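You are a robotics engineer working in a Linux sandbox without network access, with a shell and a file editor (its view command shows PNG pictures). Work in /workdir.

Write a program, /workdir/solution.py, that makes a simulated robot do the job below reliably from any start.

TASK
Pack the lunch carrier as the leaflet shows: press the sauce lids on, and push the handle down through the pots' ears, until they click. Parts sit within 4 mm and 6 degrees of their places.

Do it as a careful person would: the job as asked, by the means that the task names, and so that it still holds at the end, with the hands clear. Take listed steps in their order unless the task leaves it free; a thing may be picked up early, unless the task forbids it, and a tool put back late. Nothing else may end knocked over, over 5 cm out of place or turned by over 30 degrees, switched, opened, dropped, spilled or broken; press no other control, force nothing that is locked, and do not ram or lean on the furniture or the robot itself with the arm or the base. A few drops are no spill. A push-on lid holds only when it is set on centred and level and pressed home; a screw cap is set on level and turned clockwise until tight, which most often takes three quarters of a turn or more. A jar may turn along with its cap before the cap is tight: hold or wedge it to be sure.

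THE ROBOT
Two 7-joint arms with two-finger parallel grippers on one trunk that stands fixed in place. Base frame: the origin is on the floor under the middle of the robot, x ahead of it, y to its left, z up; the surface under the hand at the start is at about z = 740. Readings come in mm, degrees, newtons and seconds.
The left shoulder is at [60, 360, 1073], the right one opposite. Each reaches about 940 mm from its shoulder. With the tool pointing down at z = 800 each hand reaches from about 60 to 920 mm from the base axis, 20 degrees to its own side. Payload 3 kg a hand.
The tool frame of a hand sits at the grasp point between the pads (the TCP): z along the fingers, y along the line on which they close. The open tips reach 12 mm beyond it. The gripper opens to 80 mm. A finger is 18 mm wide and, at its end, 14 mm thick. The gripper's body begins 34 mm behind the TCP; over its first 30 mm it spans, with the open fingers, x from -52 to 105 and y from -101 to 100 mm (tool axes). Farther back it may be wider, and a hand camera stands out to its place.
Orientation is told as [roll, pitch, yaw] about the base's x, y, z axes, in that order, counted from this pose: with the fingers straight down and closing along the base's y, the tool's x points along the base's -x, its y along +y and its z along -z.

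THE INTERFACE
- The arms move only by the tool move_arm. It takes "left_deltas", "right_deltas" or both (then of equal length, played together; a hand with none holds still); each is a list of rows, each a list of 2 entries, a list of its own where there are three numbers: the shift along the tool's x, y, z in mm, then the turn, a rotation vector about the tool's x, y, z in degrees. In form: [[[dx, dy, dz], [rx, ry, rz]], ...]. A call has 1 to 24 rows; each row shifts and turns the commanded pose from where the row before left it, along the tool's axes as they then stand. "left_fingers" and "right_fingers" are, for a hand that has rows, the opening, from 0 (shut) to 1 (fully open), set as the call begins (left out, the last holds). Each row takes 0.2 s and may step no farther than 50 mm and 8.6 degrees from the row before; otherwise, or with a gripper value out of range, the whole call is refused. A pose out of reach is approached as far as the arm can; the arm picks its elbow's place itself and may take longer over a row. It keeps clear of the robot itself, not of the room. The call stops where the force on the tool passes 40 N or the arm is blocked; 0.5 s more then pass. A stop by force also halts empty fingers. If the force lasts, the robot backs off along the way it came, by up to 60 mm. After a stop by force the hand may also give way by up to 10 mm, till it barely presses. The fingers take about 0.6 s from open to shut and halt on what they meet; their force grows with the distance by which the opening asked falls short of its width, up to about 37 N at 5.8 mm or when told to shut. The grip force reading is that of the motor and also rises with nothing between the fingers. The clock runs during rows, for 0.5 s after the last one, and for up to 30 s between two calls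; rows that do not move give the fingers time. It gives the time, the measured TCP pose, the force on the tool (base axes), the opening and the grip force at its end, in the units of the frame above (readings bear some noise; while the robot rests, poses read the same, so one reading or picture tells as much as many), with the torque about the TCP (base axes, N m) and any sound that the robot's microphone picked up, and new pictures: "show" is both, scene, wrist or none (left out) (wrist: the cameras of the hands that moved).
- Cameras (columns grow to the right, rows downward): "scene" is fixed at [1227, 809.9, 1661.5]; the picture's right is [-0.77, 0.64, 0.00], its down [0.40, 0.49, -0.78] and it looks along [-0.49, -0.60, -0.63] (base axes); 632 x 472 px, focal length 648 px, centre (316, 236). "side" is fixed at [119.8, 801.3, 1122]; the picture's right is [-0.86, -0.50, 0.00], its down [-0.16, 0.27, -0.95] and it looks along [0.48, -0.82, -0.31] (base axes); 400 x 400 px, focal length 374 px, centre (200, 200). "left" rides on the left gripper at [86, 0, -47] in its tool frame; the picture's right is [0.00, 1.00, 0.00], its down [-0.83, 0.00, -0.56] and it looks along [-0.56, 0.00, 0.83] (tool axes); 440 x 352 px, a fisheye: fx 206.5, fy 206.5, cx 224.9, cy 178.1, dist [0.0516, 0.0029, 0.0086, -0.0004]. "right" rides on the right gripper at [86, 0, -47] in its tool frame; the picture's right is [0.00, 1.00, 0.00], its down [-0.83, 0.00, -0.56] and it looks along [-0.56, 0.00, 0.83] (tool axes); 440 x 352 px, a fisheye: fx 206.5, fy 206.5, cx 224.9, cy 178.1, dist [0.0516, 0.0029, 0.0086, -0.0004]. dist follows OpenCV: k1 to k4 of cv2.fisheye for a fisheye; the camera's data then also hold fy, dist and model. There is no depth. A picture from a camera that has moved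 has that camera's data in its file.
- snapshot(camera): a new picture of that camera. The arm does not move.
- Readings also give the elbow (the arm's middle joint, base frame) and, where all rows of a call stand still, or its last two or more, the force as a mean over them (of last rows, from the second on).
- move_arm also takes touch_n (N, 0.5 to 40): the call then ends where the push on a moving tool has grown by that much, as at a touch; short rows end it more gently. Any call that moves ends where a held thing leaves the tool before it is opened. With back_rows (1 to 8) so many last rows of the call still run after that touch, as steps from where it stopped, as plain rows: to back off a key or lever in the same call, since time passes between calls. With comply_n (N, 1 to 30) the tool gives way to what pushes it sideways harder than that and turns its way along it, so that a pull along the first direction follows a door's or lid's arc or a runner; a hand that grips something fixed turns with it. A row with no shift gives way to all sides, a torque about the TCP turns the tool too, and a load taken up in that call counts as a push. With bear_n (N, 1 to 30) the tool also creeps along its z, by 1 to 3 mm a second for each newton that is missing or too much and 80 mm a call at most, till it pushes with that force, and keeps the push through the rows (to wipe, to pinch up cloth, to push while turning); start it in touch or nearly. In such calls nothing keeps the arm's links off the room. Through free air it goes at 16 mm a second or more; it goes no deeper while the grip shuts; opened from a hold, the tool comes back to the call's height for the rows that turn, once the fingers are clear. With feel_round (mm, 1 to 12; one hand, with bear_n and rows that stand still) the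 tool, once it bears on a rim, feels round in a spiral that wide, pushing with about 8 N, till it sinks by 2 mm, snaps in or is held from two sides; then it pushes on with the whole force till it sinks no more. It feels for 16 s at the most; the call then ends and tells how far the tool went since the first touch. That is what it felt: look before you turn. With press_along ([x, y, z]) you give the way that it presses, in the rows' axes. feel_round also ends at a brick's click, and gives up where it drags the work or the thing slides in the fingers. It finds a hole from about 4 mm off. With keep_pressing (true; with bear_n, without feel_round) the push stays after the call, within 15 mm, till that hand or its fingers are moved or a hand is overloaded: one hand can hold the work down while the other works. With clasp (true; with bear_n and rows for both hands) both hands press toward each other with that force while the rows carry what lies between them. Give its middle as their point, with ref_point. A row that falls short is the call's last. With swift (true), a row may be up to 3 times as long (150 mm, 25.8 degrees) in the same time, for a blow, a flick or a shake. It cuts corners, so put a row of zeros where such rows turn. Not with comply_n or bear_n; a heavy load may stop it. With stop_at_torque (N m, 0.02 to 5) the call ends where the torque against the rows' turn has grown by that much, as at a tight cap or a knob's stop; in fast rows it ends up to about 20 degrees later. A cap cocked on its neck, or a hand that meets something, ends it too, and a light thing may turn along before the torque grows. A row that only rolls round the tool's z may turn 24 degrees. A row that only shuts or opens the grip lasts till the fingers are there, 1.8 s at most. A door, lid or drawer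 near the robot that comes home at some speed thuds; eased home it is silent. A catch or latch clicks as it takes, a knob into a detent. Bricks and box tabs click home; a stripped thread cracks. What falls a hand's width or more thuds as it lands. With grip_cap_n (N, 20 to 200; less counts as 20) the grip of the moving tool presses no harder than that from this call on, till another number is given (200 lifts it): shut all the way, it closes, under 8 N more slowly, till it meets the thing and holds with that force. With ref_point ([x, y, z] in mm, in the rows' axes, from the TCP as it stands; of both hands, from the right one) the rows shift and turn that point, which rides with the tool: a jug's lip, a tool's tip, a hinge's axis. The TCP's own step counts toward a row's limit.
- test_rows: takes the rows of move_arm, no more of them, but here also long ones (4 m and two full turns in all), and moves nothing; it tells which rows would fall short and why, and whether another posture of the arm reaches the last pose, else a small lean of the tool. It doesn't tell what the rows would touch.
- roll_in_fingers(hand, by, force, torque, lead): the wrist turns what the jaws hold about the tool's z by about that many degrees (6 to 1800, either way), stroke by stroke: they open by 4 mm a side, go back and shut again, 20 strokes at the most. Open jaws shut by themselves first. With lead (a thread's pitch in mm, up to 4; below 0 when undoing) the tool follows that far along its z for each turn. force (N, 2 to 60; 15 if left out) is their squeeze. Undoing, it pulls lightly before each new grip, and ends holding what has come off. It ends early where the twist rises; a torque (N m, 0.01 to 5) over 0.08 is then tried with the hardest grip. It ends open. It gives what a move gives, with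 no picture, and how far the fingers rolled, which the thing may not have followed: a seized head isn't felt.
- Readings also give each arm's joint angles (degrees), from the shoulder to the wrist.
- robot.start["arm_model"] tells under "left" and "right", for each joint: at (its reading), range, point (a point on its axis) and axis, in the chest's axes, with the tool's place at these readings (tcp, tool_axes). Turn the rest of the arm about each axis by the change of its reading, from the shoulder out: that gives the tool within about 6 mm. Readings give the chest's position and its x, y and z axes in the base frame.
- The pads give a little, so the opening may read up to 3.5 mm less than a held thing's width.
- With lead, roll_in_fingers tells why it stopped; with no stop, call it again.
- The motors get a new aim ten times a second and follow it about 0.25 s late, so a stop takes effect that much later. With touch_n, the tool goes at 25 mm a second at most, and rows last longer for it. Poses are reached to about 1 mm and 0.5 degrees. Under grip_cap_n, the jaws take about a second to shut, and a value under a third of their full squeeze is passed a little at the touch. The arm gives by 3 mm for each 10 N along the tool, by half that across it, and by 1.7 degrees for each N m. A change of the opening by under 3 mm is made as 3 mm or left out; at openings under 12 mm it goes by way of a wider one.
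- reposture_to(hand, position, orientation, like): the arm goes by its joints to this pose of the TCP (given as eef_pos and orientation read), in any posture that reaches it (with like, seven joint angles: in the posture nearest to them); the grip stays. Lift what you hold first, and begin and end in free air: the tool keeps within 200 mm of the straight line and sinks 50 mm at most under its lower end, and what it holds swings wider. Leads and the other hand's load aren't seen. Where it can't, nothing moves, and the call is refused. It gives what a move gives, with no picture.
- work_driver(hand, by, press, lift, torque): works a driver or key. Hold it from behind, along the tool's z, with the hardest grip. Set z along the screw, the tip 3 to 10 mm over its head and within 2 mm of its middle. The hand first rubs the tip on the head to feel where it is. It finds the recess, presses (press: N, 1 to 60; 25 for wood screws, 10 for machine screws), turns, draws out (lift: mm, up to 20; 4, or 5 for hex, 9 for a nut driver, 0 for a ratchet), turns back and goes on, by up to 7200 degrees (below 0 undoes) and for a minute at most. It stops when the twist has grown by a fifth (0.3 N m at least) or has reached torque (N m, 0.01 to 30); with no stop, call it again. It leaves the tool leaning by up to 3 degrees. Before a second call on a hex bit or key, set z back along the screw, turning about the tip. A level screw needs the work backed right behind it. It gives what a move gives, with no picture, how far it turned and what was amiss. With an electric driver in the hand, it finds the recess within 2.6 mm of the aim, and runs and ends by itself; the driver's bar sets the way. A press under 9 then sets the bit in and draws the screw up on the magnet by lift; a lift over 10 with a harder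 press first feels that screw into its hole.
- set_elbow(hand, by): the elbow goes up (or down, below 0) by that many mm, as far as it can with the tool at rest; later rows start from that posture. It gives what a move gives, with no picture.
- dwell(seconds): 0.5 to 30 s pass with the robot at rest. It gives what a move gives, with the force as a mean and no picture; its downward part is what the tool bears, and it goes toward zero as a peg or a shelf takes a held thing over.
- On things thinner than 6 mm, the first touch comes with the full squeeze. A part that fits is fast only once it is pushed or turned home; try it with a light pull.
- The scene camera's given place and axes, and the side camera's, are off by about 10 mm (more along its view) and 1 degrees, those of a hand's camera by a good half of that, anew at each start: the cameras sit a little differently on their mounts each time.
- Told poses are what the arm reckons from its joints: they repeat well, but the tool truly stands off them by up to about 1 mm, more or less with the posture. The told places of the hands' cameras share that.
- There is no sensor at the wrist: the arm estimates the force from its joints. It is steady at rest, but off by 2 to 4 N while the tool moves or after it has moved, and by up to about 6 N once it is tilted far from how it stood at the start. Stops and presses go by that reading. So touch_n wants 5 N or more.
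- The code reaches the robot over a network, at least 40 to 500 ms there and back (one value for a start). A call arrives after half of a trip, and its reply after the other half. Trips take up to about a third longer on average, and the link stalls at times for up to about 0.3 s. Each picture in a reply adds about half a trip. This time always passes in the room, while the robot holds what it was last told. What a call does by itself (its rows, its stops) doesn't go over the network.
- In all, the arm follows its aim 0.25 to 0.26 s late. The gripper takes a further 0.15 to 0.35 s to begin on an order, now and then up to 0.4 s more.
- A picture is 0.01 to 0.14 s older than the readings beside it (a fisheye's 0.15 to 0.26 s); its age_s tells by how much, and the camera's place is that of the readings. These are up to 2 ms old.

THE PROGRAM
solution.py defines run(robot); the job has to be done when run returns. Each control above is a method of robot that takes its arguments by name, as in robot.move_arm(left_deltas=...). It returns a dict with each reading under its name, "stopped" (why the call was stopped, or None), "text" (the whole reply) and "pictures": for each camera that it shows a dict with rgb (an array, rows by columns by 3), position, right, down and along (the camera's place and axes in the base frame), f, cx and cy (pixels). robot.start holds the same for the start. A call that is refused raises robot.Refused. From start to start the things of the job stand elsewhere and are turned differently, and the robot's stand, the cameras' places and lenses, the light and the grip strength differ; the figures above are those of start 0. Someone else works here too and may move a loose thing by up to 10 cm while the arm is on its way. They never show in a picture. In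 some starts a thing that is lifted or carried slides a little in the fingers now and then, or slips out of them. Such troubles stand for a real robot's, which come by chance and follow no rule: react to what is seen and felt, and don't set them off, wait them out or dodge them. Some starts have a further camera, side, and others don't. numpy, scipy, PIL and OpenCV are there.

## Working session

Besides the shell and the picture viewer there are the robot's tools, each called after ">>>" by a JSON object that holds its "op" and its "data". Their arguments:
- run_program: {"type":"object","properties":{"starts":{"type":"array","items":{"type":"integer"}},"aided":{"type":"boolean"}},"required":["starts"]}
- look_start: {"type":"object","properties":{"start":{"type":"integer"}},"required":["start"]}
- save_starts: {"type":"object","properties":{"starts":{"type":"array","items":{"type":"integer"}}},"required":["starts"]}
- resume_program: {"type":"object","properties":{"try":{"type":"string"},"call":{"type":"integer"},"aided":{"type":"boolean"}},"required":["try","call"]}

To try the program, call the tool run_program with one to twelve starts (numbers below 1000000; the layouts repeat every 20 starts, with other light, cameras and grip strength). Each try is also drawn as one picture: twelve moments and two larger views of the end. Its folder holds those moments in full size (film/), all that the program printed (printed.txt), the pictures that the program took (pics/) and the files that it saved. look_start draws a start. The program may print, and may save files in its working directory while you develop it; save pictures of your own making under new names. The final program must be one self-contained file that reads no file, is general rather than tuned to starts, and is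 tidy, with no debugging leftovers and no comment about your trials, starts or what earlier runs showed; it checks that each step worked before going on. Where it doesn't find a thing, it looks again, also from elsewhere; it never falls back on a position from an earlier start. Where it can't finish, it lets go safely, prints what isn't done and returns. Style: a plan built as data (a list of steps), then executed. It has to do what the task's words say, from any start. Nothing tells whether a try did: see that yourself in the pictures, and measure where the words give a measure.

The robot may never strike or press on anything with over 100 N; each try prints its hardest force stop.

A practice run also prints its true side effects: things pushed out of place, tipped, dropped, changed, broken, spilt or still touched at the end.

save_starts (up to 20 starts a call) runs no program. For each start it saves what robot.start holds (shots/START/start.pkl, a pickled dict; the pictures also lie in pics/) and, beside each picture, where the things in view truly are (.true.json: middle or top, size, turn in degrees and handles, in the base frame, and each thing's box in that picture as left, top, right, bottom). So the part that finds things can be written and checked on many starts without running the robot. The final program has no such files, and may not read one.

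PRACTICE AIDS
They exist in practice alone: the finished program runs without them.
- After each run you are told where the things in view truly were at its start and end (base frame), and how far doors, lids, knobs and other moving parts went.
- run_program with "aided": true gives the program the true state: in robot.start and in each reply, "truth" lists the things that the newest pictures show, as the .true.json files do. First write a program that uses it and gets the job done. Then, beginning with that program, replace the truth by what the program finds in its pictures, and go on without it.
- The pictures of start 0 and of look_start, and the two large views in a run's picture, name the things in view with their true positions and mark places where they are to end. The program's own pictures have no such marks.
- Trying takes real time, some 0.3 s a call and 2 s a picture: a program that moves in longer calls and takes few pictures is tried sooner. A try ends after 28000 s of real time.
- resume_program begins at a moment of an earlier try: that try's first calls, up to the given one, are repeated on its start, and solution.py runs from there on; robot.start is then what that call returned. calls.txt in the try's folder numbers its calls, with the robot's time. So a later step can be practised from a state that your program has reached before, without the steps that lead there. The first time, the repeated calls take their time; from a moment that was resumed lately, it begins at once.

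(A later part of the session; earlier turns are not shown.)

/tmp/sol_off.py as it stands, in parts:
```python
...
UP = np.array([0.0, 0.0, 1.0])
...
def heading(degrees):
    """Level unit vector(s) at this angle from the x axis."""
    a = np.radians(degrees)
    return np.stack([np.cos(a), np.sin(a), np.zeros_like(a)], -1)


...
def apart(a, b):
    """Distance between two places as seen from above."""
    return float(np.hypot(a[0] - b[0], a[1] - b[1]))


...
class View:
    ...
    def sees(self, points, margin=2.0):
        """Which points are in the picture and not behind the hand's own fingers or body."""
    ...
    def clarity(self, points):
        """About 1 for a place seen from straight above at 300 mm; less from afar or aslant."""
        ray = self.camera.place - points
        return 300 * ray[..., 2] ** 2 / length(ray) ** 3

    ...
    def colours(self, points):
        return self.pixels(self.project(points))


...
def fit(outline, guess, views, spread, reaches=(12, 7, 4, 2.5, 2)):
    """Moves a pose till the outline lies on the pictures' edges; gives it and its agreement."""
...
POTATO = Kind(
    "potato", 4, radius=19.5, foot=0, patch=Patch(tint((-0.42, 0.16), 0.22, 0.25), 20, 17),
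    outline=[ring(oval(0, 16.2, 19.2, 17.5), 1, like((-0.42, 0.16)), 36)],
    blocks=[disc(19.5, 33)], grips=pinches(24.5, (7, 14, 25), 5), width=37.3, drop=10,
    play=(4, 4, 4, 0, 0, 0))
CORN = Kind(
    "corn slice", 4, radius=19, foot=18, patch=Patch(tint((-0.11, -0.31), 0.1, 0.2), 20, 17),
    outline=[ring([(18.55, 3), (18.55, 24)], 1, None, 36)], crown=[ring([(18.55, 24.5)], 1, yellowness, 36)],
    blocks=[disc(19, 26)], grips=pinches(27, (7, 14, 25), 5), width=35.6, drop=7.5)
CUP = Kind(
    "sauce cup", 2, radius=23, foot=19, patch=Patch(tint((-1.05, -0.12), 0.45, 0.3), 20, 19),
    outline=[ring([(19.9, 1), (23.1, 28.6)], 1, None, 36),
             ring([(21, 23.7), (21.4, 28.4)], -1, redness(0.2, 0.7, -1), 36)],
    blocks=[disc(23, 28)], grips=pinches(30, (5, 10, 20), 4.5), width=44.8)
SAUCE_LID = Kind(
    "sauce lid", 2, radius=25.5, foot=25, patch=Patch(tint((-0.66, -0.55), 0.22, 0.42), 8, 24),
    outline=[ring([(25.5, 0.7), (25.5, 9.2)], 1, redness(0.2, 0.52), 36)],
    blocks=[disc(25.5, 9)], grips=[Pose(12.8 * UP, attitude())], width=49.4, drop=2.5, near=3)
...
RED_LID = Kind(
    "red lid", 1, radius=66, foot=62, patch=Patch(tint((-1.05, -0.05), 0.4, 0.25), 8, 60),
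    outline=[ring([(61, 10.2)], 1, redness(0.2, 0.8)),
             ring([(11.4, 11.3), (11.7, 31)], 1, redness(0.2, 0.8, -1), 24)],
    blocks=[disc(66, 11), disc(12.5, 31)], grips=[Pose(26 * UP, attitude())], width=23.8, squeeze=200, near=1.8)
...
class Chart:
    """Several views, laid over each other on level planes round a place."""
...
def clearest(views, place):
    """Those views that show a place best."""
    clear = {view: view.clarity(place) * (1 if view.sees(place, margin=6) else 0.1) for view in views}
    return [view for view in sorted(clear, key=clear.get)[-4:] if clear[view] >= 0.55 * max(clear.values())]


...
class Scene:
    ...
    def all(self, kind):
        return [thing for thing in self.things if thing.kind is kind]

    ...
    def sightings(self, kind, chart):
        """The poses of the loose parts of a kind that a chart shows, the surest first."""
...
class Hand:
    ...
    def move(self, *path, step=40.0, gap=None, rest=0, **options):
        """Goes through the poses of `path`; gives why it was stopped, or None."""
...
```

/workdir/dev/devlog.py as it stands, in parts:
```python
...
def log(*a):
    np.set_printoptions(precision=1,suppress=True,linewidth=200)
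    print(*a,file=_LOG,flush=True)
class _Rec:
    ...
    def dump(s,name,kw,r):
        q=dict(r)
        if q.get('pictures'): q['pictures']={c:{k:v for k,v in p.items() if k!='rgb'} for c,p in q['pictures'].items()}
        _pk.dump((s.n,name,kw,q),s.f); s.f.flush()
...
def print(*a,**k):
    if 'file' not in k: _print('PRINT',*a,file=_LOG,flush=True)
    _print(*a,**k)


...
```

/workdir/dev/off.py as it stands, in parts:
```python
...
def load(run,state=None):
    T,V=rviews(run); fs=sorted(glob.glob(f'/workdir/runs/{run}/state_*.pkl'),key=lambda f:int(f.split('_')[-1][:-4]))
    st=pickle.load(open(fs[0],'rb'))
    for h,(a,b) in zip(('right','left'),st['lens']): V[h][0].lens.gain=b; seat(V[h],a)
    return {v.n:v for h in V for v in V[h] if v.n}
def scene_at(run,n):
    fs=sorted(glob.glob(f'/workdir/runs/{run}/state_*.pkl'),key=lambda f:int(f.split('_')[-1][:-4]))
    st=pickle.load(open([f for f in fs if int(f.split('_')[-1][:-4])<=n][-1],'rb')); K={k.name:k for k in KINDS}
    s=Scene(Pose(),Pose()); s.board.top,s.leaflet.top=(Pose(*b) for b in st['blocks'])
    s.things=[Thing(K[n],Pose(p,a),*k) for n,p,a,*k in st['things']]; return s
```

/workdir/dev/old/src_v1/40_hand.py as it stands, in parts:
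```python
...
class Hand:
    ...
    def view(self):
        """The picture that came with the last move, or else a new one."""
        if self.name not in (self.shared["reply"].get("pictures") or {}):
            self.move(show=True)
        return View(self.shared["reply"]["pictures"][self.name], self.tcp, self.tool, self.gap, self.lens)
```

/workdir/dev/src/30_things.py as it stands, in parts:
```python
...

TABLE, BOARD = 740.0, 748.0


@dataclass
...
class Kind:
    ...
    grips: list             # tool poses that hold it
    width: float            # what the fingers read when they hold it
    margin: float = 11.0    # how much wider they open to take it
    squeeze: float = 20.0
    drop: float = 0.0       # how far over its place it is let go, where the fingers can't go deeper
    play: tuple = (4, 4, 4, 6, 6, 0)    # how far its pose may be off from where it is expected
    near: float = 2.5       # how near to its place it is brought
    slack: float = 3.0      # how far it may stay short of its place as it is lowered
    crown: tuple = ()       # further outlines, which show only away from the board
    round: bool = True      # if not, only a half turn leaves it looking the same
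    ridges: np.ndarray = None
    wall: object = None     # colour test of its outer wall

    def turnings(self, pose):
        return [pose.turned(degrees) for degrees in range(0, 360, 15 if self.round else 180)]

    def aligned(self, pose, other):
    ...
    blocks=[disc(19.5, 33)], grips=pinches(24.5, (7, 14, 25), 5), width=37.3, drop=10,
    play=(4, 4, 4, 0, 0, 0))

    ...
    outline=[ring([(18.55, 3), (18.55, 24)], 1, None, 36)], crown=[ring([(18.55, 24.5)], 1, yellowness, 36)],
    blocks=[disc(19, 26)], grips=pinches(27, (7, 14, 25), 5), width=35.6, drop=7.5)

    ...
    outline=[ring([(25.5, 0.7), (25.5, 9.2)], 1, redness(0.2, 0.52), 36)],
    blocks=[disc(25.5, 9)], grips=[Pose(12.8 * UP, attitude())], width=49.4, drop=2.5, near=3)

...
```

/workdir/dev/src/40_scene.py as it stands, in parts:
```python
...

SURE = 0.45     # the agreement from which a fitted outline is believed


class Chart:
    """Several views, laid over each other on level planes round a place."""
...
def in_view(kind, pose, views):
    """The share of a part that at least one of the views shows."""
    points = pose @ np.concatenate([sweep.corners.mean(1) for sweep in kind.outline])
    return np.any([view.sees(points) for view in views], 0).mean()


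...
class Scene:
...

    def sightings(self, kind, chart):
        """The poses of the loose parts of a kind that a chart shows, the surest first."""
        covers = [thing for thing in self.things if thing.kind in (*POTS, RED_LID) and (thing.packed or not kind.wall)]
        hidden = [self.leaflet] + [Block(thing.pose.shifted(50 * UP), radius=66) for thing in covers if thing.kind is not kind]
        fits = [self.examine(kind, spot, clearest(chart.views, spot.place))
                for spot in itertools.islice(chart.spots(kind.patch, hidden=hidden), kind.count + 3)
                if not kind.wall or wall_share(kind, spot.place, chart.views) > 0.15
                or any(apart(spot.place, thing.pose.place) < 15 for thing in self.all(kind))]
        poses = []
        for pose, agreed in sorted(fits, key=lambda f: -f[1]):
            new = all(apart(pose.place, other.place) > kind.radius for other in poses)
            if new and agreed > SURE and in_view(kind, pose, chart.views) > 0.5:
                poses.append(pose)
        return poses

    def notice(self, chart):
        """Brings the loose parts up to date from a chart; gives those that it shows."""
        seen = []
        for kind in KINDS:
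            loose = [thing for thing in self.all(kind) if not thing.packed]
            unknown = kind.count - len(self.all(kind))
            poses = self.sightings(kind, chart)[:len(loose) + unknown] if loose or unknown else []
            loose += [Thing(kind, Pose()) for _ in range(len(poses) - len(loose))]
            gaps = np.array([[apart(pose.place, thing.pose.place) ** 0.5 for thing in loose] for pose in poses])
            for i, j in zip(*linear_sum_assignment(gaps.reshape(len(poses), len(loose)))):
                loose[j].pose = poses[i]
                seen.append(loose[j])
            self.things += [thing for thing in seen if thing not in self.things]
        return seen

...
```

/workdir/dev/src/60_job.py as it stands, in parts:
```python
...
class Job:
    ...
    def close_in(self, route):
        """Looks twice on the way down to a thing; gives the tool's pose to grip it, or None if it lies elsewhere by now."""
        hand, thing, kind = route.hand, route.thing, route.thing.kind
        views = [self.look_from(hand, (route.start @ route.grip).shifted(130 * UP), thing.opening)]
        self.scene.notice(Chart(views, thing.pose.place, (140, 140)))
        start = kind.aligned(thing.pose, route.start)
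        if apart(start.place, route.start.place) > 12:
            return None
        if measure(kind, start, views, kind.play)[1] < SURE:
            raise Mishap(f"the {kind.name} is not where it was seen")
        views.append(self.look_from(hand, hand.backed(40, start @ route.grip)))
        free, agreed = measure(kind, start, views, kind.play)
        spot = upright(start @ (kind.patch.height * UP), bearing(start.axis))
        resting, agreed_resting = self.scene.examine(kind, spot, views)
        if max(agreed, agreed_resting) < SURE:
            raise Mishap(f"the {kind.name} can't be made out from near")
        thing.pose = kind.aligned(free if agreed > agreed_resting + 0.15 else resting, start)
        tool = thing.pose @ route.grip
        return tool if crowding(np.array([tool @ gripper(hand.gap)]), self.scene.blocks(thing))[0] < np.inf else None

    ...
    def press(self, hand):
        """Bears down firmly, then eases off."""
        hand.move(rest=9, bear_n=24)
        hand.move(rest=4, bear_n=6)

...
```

View /workdir/v/a022.png

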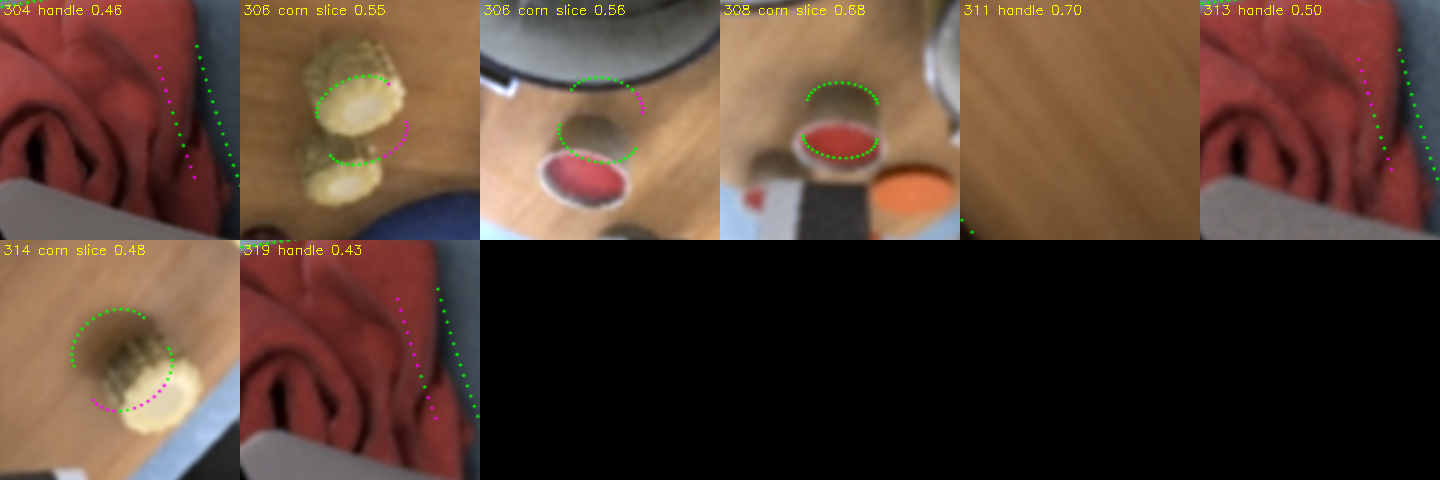

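View /workdir/v/a017.png

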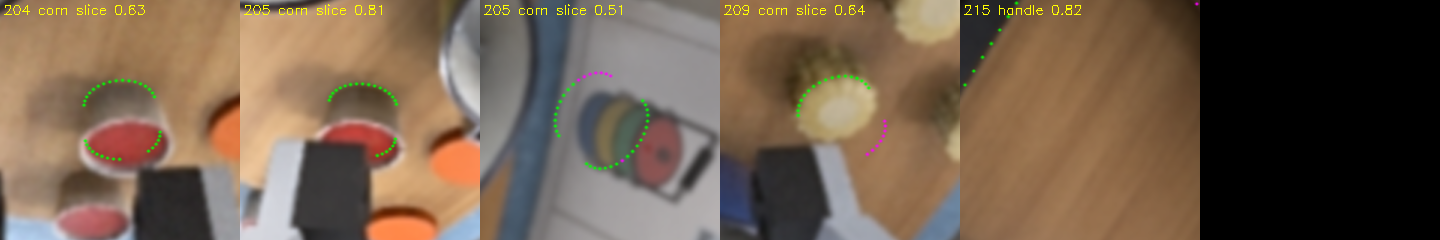

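```bash
cd /workdir/dev; cat > x_fs2.py <<'E'
from off import *
import re
NM={'blue pot':'blue','yellow pot':'yellow','green pot':'green','red lid':'red','potato':'potato','corn slice':'corn','sauce cup':'chilli','sauce lid':'cup lid'}
rows=[]
def share(k,pose,views,h=None):
    pts=pose@(np.concatenate([r*heading(np.arange(0,360,30)) for r in (.3,.7)])*k.patch.radius+(h or k.patch.height)*UP)
    return np.concatenate([np.zeros(1)]+[k.patch.test(v.colours(pts[None])[0])[v.sees(pts)] for v in views]).mean()
for run in sorted(sum([glob.glob(f'/workdir/runs/{a}*') for a in sys.argv[1:]],[])):
    run=run.split('/')[-1]; V=load(run); prev=None; jobs=[]
    for n in sorted(V):
        v=V[n]
        if v.tag.startswith('take') and v.tag!=prev and v.truth:
            m=re.search(r'cost \d+ ([a-z ]+)\[([^\]]+)\]',v.tag); p=np.array(m.group(2).split(),float)
            jobs.append((n,scene_at(run,n),Chart([v],p,(140,140)),v.truth,'near'))
        prev=v.tag
    B=[v for v in V.values() if v.tag=='begin']; jobs.append((0,scene_at(run,45),Chart(B),sum([v.truth or [] for v in B],[]),'all'))
    for n,s,ch,T,mode in jobs:
            for k in (POTATO,CORN,CUP,SAUCE_LID,RED_LID):
                if all(t.packed for t in s.all(k)) : continue
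                for pose in s.sightings(k,ch):
                    cv=clearest(ch.views,pose.place)
                    a=fit(k.outline,pose,cv,(.1,.1,0,0,0,0),(2,))[1]
                    ok=any(NM[k.name] in t['name'] and apart(t['centre'],pose.place)<10 for t in T)
                    rows.append((run[-3:],n,mode,k.name,ok,a,cv[-1].clarity(pose.place),share(k,pose,cv),share(k,pose,cv,25 if k is CORN else None)))
pickle.dump(rows,open(f'/tmp/fs{sys.argv[1]}.pkl','wb'))
E
(python3 x_fs2.py 022 & python3 x_fs2.py 017; wait); python3 - <<'E'
import pickle,numpy as np
R=pickle.load(open('/tmp/fs022.pkl','rb'))+pickle.load(open('/tmp/fs017.pkl','rb'))
np.set_printoptions(precision=2,suppress=True,linewidth=200)
for mode in ('near','all'):
  for k in sorted({r[3] for r in R}):
    T=np.array([r[5:] for r in R if r[2]==mode and r[3]==k and r[4]]); F=[r for r in R if r[2]==mode and r[3]==k and not r[4]]
    print(mode,k,len(T),'share pct0/2/10/50',np.percentile(T[:,2],[0,2,10,50]),np.percentile(T[:,3],[0,2,10,50]),'false',[(r[0],*np.round(r[5:],2).tolist()) for r in F])
E
```

```text
near corn slice 318 share pct0/2/10/50 [0.69 0.75 0.8  0.87] [0.6  0.7  0.76 0.84] false [('306', 0.55, 0.39, 0.49, 0.3), ('306', 0.56, 0.46, 0.57, 0.55), ('308', 0.68, 0.35, 0.01, 0.0), ('314', 0.48, 0.62, 0.7, 0.82), ('204', 0.63, 0.41, 0.02, 0.0), ('205', 0.81, 0.35, 0.05, 0.0), ('205', 0.51, 0.43, 0.48, 0.39), ('209', 0.64, 0.49, 0.65, 0.44)]
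near potato 197 share pct0/2/10/50 [0.57 0.77 0.86 0.92] [0.57 0.77 0.86 0.92] false []
near red lid 43 share pct0/2/10/50 [0.72 0.73 0.76 0.81] [0.72 0.73 0.76 0.81] false []
near sauce cup 96 share pct0/2/10/50 [0.25 0.3  0.4  0.75] [0.25 0.3  0.4  0.75] false []
near sauce lid 165 share pct0/2/10/50 [0.13 0.2  0.31 0.86] [0.13 0.2  0.31 0.86] false []
all corn slice 96 share pct0/2/10/50 [0.73 0.81 0.85 0.9 ] [0.73 0.8  0.83 0.88] false [('301', 0.49, 0.49, 0.53, 0.5), ('313', 0.44, 0.52, 0.45, 0.44)]
all potato 96 share pct0/2/10/50 [0.57 0.82 0.94 0.96] [0.57 0.82 0.94 0.96] false [('205', 0.44, 0.32, 0.01, 0.01), ('213', 0.46, 0.8, 0.48, 0.48)]
all red lid 24 share pct0/2/10/50 [0.76 0.79 0.84 0.86] [0.76 0.79 0.84 0.86] false []
all sauce cup 48 share pct0/2/10/50 [0.4  0.42 0.48 0.87] [0.4  0.42 0.48 0.87] false [('304', 0.46, 0.38, 0.82, 0.82), ('207', 0.52, 0.38, 0.84, 0.84)]
all sauce lid 48 share pct0/2/10/50 [0.49 0.56 0.7  0.94] [0.49 0.56 0.7  0.94] false [('304', 0.45, 0.26, 0.38, 0.38), ('313', 0.48, 0.25, 0.54, 0.54), ('204', 0.09, 0.12, 0.09, 0.09), ('218', 0.23, 0.13, 0.01, 0.01)]
```

```bash
cd /workdir/dev; python3 - <<'E'
import pickle,numpy as np
R=pickle.load(open('/tmp/fs022.pkl','rb'))+pickle.load(open('/tmp/fs017.pkl','rb'))
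np.set_printoptions(precision=2,suppress=True,linewidth=200)
for mode in ('near','all'):
  for k in sorted({r[3] for r in R}):
    T=np.array([r[5:] for r in R if r[2]==mode and r[3]==k and r[4]])
    print(mode,k,len(T),'agree pct0/2/10/50',np.percentile(T[:,0],[0,2,10,50]),'clarity',np.percentile(T[:,1],[0,2,10,50]))
E
diff <(cat src/*.py) <(head -n $(cat src/*.py | wc -l) /workdir/solution.py) && echo same
```

```text
near corn slice 318 agree pct0/2/10/50 [0.6  0.69 0.74 0.87] clarity [0.32 0.43 0.63 1.1 ]
near potato 197 agree pct0/2/10/50 [0.74 0.86 0.91 0.95] clarity [0.3  0.45 0.56 1.08]
near red lid 43 agree pct0/2/10/50 [0.76 0.77 0.81 0.84] clarity [0.42 0.42 0.48 1.15]
near sauce cup 96 agree pct0/2/10/50 [0.51 0.57 0.65 0.83] clarity [0.33 0.34 0.4  1.11]
near sauce lid 165 agree pct0/2/10/50 [0.63 0.77 0.87 0.93] clarity [0.31 0.36 0.42 0.81]
all corn slice 96 agree pct0/2/10/50 [0.63 0.63 0.68 0.8 ] clarity [0.48 0.52 0.64 0.81]
all potato 96 agree pct0/2/10/50 [0.82 0.87 0.89 0.93] clarity [0.37 0.38 0.42 0.65]
all red lid 24 agree pct0/2/10/50 [0.68 0.72 0.76 0.8 ] clarity [0.52 0.52 0.52 0.58]
all sauce cup 48 agree pct0/2/10/50 [0.49 0.58 0.63 0.69] clarity [0.77 0.79 0.83 0.9 ]
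all sauce lid 48 agree pct0/2/10/50 [0.78 0.79 0.83 0.89] clarity [0.71 0.71 0.75 0.84]
same
```

```bash
cd /workdir/dev; cat > x_dr.py <<'E'
import sys,glob,numpy as np,pickle,re
for run in sorted(glob.glob(f'/workdir/runs/{sys.argv[1]}*')):
    f=open(run+'/replies.pkl','rb'); R=[]
    while True:
        try: R.append(pickle.load(f))
        except EOFError: break
    tags={}; tag=None
    for l in open(run+'/log.txt'):
        if l.startswith('TAG'): tag=' '.join(l[4:].split()[:3])
        m=re.match(r'\s+#(\d+)',l)
        if m: tags[int(m.group(1))]=tag
    last={}; out=[]
    for n,name,kw,r in R:
        for t in r.get('truth') or []:
            k=t['name'].split()[0]; z={'blue':773,'yellow':818,'green':863,'red':898}.get(k)
            if z and abs(t['centre'][2]-z)<2:
                c=np.array(t['centre'][:2]).astype(int)
                if k not in last: out.append(f'{k[0].upper()}={(c-last["blue"]).tolist() if k!="blue" else c.tolist()}')
                elif (c!=last[k]).any(): out.append(f'{k[0]}{(c-last[k]).tolist()}@{n}{"P" if "bear_n" in kw else ""}'.replace(' ',''))
                last[k]=c
    print(run[-3:],' '.join(out))
E
python3 x_dr.py 022
```

```text
301 B=[640, -100] Y=[0, 0] G=[1, -1] y[1,0]@206 y[-1,0]@217 y[1,0]@223 g[1,0]@264P b[0,-1]@286P g[0,-1]@286P g[0,1]@295 R=[2, 0] g[0,-1]@321 b[1,1]@327P g[0,1]@327P r[1,1]@327P
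302 B=[678, -46] Y=[1, 0] G=[1, -1] g[1,-1]@293P R=[3, -1] b[1,0]@334P g[0,1]@334P y[1,0]@335P r[1,0]@335P r[-1,0]@336
303 B=[640, -100] Y=[-1, 0] G=[0, -1] y[0,-1]@288P y[0,1]@289P R=[1, -2] r[0,1]@329P
304 B=[640, -150] Y=[1, 1] G=[1, 0] g[1,0]@263P g[-1,0]@264P g[1,0]@285P R=[2, 2] b[1,0]@328P g[0,1]@328P b[0,1]@329P
306 B=[640, -150] Y=[-1, -1] G=[0, -1] g[1,0]@265P R=[1, -1] y[1,0]@323 r[1,0]@323 b[1,0]@330P
308 B=[642, -269] Y=[0, 1] y[1,-1]@259 G=[1, -1] g[0,-1]@260 g[1,0]@317P g[-1,0]@318P b[1,0]@339P y[1,0]@339P g[1,0]@339P g[0,1]@340P R=[2, 0] g[1,0]@397P r[1,0]@397P g[0,-1]@398P r[0,-1]@398P r[-1,0]@399
310 B=[640, -200] Y=[1, 0] G=[1, -2] g[1,0]@232 g[0,1]@248 g[0,-1]@249 g[0,1]@293 g[1,0]@340P y[1,0]@341P y[-1,0]@342P R=[3, -1] r[-1,0]@372 r[1,0]@388 y[1,0]@389 b[1,0]@396P b[0,-3]@398 y[1,-3]@398 g[1,-3]@398 r[1,-4]@398 b[1,0]@399P r[0,1]@399P
311 B=[640, -200] Y=[0, -1] G=[2, -2] y[1,0]@217 g[-1,0]@217 g[1,0]@274P y[0,1]@298 g[0,1]@298 R=[3, 0] b[1,0]@355P g[1,0]@355P y[1,0]@356P r[1,0]@356P r[-1,0]@357
313 B=[640, -150] Y=[0, 1] y[1,0]@139 y[-1,-1]@140 y[1,0]@207 G=[2, -1] R=[3, -1] r[-1,0]@352 b[1,0]@378P y[1,0]@378P g[1,0]@378P r[1,0]@378P
314 B=[585, -46] Y=[2, 0] y[0,1]@123 b[1,0]@130 y[1,-1]@130 y[-2,0]@132 y[0,-1]@133 G=[-1, 0] b[1,0]@278P g[0,-1]@278P b[0,-1]@310P R=[-1, 0] r[0,-1]@326 b[0,1]@351P r[0,1]@351P y[1,0]@354P g[1,0]@354P y[-1,0]@356 g[-1,0]@356 b[-1,0]@357P r[-1,0]@357P y[-1,0]@358P g[-1,0]@360P r[-1,-1]@361P r[1,1]@362
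315 B=[640, -50] Y=[-1, 0] G=[-1, -1] g[1,0]@207 g[0,1]@291P R=[0, -1] g[0,-1]@307 g[0,1]@324 r[0,1]@325
319 B=[640, -250] Y=[0, 0] G=[1, 1] g[1,0]@264P y[1,0]@286P R=[3, 2] b[1,0]@341P y[0,1]@341P g[1,0]@341P r[1,0]@341P g[0,1]@342P r[0,1]@342P b[0,1]@343 r[0,-1]@343
```

```bash
cd /workdir/dev; cat > x_dc.py <<'E'
import sys,glob,numpy as np,pickle,re
for run in sorted(glob.glob(f'/workdir/runs/{sys.argv[1]}*')):
    f=open(run+'/replies.pkl','rb'); R=[]
    while True:
        try: R.append(pickle.load(f))
        except EOFError: break
    last={}; out=[]; G=None
    for n,name,kw,r in R:
        for t in r.get('truth') or []:
            if 'green' in t['name']: G=t
        for t in r.get('truth') or []:
            if 'chilli' in t['name'] and abs(t['centre'][2]-857)<2:
                a=np.radians(G['yaw']); d=30*np.array([np.cos(a),np.sin(a)]); c=np.array(t['centre'][:2]); s=np.sign((c-G['centre'][:2])@d)
                k='ab'[int(s>0)]; e=c-G['centre'][:2]-s*d
                if k not in last: out.append(f'{k.upper()}={np.round(e).astype(int).tolist()}@{n}')
                elif (c!=last[k]).any(): out.append(f'{k}{(c-last[k]).astype(int).tolist()}@{n}{"P" if "bear_n" in kw else ""}'.replace(' ',''))
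                last[k]=c
        if r.get('heard'): out.append(f'<{r["heard"]}@{n}>')
    print(run[-3:],' '.join(out))
E
python3 x_dc.py 022; grep -h 'heard: snap' /workdir/runs/0{17,22}_*/log.txt | grep -v "'bear_n': 24" | cut -c1-150; grep -h "bear_n': 24" /workdir/runs/022_*/log.txt | sed 's/.*F \(\[[^]]*\]\).*/\1/' | tr '\n' ' '
```

```text
301 B=[1, -1]@223 A=[0, -1]@240 b[1,0]@264P <snap@264> b[-1,0]@266 a[2,-2]@286P <snap@286> a[-2,1]@288 b[1,0]@327P a[1,0]@327P <snap@327>
302 A=[2, -1]@226 B=[1, -1]@243 b[0,-1]@267P <snap@267> b[-1,1]@269 a[2,-1]@293P b[1,-1]@293P <snap@293> a[-1,0]@294P <snap@334> b[1,1]@335P b[0,-1]@336
303 A=[0, 0]@225 B=[0, 0]@242 a[1,-1]@266P <snap@266> a[-1,1]@268 a[1,-1]@288P b[1,-1]@288P <snap@288> b[0,1]@289P b[-1,0]@290 a[0,1]@329P <snap@329>
304 B=[-1, 0]@222 b[1,-1]@223 A=[1, 1]@239 b[0,1]@257 a[1,0]@263P b[1,0]@263P <snap@263> b[-1,-1]@265 a[1,0]@285P b[0,1]@285P <snap@285> a[-1,0]@287 a[0,1]@301 b[1,0]@328P <snap@328>
306 A=[0, -1]@224 B=[1, 0]@241 a[1,1]@265P <snap@265> a[-1,-1]@267 b[2,0]@287P a[1,0]@287P <snap@287> b[-1,0]@288P <snap@330>
308 A=[1, 0]@276 B=[1, 1]@293 a[1,0]@317P <snap@317> a[-1,0]@318P b[1,0]@339P <snap@339> b[-1,1]@341 b[1,0]@369 a[1,0]@369 a[0,1]@387 a[0,-1]@388 a[0,1]@394P a[0,-1]@396 <snap@397> b[0,-1]@398P
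310 A=[0, -1]@248 <thud@261> B=[0, 0]@292 a[0,1]@309 b[1,0]@316P a[2,1]@316P <snap@316> a[-1,0]@317P b[2,0]@338P b[-1,0]@339P b[1,-1]@340P <snap@340> b[-1,0]@342P a[1,0]@388 b[2,-4]@398 a[1,-4]@398 <snap@398> b[-1,1]@399P a[0,1]@399P
311 A=[1, 0]@233 B=[1, 1]@250 a[2,0]@274P <snap@274> a[-1,0]@276 b[2,0]@296P <snap@296> b[-1,0]@297P b[-1,0]@298 b[1,0]@355P a[1,0]@355P <snap@355> b[0,1]@356P a[0,1]@356P
313 A=[0, 0]@224 a[-1,-1]@225 B=[1, -1]@263 b[1,0]@264 b[-1,1]@283 b[1,1]@289P <snap@289> a[1,-1]@312P <snap@312> a[0,1]@313P <snap@378>
314 A=[1, -1]@237 B=[1, 0]@254 b[0,-1]@278P <snap@278> a[-1,0]@302 a[1,-1]@310P <snap@310> a[-1,0]@312 a[0,1]@352P a[1,0]@354P b[1,0]@354P a[-1,-1]@356 b[-1,0]@356 a[0,1]@357P a[-1,-1]@358P b[-1,0]@358P a[1,0]@359 b[1,0]@359 a[-1,1]@360P b[-1,0]@360P <snap@360> a[0,-1]@361P
315 A=[-1, -1]@224 B=[0, -1]@242 a[1,0]@266P <snap@266> b[-1,-1]@284 b[1,1]@290P <snap@290> b[-1,0]@292 <snap@332>
319 A=[0, -1]@223 B=[1, 1]@240 b[1,0]@264P a[2,1]@264P <snap@264> a[-1,0]@265P a[1,0]@286P <snap@286> a[-1,0]@288 a[1,0]@316 a[-1,0]@317 a[1,0]@333 b[0,1]@341P <snap@341> b[1,0]@342P a[1,0]@342P b[-1,0]@343 a[-1,0]@343
   #372 r t765 n5  {'fingers': 0.5} [641.6, -49.4, 947.0] [-0.3, -0.1, 90.5] F [-0.4, 0.0, -1.4] g 39.9 0.1 heard: snap
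   #266 l t538 n23  {'bear_n': 30} [651.2, -81.5, 886.6] [0.8, -0.5, -90.0] F [-0.6, 0.4, 29.4] g 0.0 2.0 heard: snap
   #283 r t559 n5  {'fingers': 0.68} [555.8, -210.2, 879.2] [0.1, 0.0, 9.7] F [1.6, -1.0, 1.1] g 54.6 0.1 heard: snap
   #303 l t562 n5  {'fingers': 0.68} [642.7, -20.5, 878.5] [0.0, 0.0, -90.8] F [0.9, 0.3, 0.8] g 54.6 0.1 heard: snap
   #340 r t657 n14  {'bear_n': 8} [645.2, -232.1, 888.1] [-0.1, 0.1, 90.1] F [-0.1, -0.3, 7.3] g 0.0 25.9 heard: snap
   #398 r t777 n3   [642.3, -203.3, 947.9] [0.1, 0.0, 90.0] F [-0.9, 2.2, -6.3] g 14.0 32.7 heard: snap
[-6.1, 4.7, 24.5] [-3.9, 2.6, 23.9] [-3.2, -2.8, 23.5] [-2.6, 5.2, 23.8] [-6.3, 7.6, 25.4] [-9.2, -3.5, 23.7] [-3.7, 2.5, 23.3] [-2.7, 1.3, 23.4] [-2.1, -1.9, 23.1] [-1.4, -2.3, 22.8] [-5.5, -5.5, 25.0] [-4.0, -4.8, 24.5] [-5.4, -3.9, 24.7] [-6.7, -1.6, 22.6] [-2.9, -5.9, 24.6] [-4.2, -0.9, 23.0] [-7.3, -2.3, 23.8] [-1.3, -3.2, 24.3] [-4.0, 3.1, 23.3] [-0.3, -3.1, 23.1] [-5.2, -1.3, 24.4] [-3.5, -1.0, 25.0] [-0.9, -2.5, 23.4] [-7.1, -2.2, 25.4] [-4.3, -0.9, 23.8] [-6.5, -1.2, 23.9] [-9.2, -1.4, 23.8] [-4.4, -1.5, 23.3] [-5.3, 4.2, 23.8] [-5.0, -1.8, 24.4] [-4.3, 3.0, 23.0] [-2.3, 1.5, 23.7] [-5.0, -1.5, 23.8] [-2.1, -0.2, 23.5] [1.2, -0.2, 24.2] [1.0, -1.9, 23.8] [-4.2, 5.8, 24.6] [-3.0, -2.8, 23.5] [2.2, -1.2, 23.0] [-3.2, -1.9, 24.5] [-4.2, -3.3, 22.8] [-6.1, -5.8, 23.5] 
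```

```bash
cd /workdir/dev; cp -r src src_022; python3 - <<'E'
def sub(p,a,b):
    s=open(p).read(); assert s.count(a)==1,(p,a,s.count(a)); open(p,'w').write(s.replace(a,b))
J,S,T='src/60_job.py','src/40_scene.py','src/30_things.py'
sub(J,'''        """Bears down firmly, then eases off."""
        hand.move(rest=9, bear_n=24)
''','''        """Bears down, harder if no click is heard, then eases off."""
        hand.move(rest=9, bear_n=13)
        if not self.link.clicked:
            hand.move(rest=6, bear_n=24)
''')
sub(J,"self.scene.notice(Chart(views, thing.pose.place, (140, 140)))","self.scene.notice(Chart(views, thing.pose.place, (140, 140)), clarity=0.65)")
sub(S,'''SURE = 0.45     # the agreement from which a fitted outline is believed


''','''''')
sub(T,'''TABLE, BOARD = 740.0, 748.0
''','''TABLE, BOARD = 740.0, 748.0
SURE = 0.45     # the agreement from which a fitted outline is believed
''')
sub(T,'''    crown: tuple = () ''','''    sure: float = SURE      # the agreement from which it is believed where it wasn't expected
    crown: tuple = () ''')
sub(T,"play=(4, 4, 4, 0, 0, 0))","play=(4, 4, 4, 0, 0, 0), sure=0.6)")
sub(T,"width=35.6, drop=7.5)","width=35.6, drop=7.5, sure=0.55)")
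sub(T,"drop=2.5, near=3)","drop=2.5, near=3, sure=0.55)")
sub(S,'''    def sightings(self, kind, chart):
        """The poses of the loose parts of a kind that a chart shows, the surest first."""''','''    def sightings(self, kind, chart, clarity):
        """The poses of the loose parts of a kind that a chart shows with some clarity, the surest first."""''')
sub(S,'''            if new and agreed > SURE and in_view(kind, pose, chart.views) > 0.5:
''','''            clear = max(view.clarity(pose.place) for view in chart.views) > clarity
            if new and clear and agreed > kind.sure and in_view(kind, pose, chart.views) > 0.5:
''')
sub(S,"def notice(self, chart):","def notice(self, chart, clarity=0.2):")
sub(S,"self.sightings(kind, chart)[","self.sightings(kind, chart, clarity)[")
E
head -c 300 src/40_scene.py; ./mk.sh devlog.py; python3 mock.py 0 8 | cut -c1-200
python3 - <<'E'
import sys; sys.path.insert(0,'/workdir/dev')
from off import *
import re
# clarity of the wanted thing in its own close-in view
c={}
for run in sorted(glob.glob('/workdir/runs/022*')):
    run=run.split('/')[-1]; V=load(run); prev=None
    for n in sorted(V):
        v=V[n]
        if v.tag.startswith('take') and v.tag!=prev:
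            m=re.search(r'cost \d+ ([a-z ]+)\[([^\]]+)\]',v.tag); c.setdefault(m.group(1),[]).append(v.clarity(np.array(m.group(2).split(),float)))
        prev=v.tag
for k,x in c.items(): print(k,np.percentile(x,[0,10,50]))
E
```

```text
# ---------------------------------------------------------------- finding things

class Chart:
    """Several views, laid over each other on level planes round a place."""

    CELL = 3.0

    def __init__(self, views, middle=(660, -150), half=(300, 720)):
        x, y = (np.arange(m - h, m + h, The lunch carrier is packed.
0 12s sim 657 calls 298 poR29/7 poR38/7 poR41/7 poR47/7 yeL7/0 coR30/7 coR33/7 coR33/7 coR40/7 grR3/0 saL14/5 saL17/5 liL30/0 liL31/0 reL9/0 haR26/55 []
The lunch carrier is packed.
8 11s sim 655 calls 308 poR29/7 poR34/7 poR38/7 poR46/7 yeR3/0 coR28/7 coR32/7 coR34/7 coR39/7 grR2/0 saR14/5 saR15/10 liR28/0 liR30/0 reL8/0 reR7/0 haR29/55 []
potato [1.05 1.08 1.15]
yellow pot [0.94 0.96 0.98]
corn slice [1.05 1.07 1.14]
green pot [0.94 0.96 0.98]
sauce cup [1.05 1.08 1.14]
sauce lid [1.08 1.14 1.18]
red lid [1.1  1.11 1.17]
handle [0.99 1.   1.02]
```

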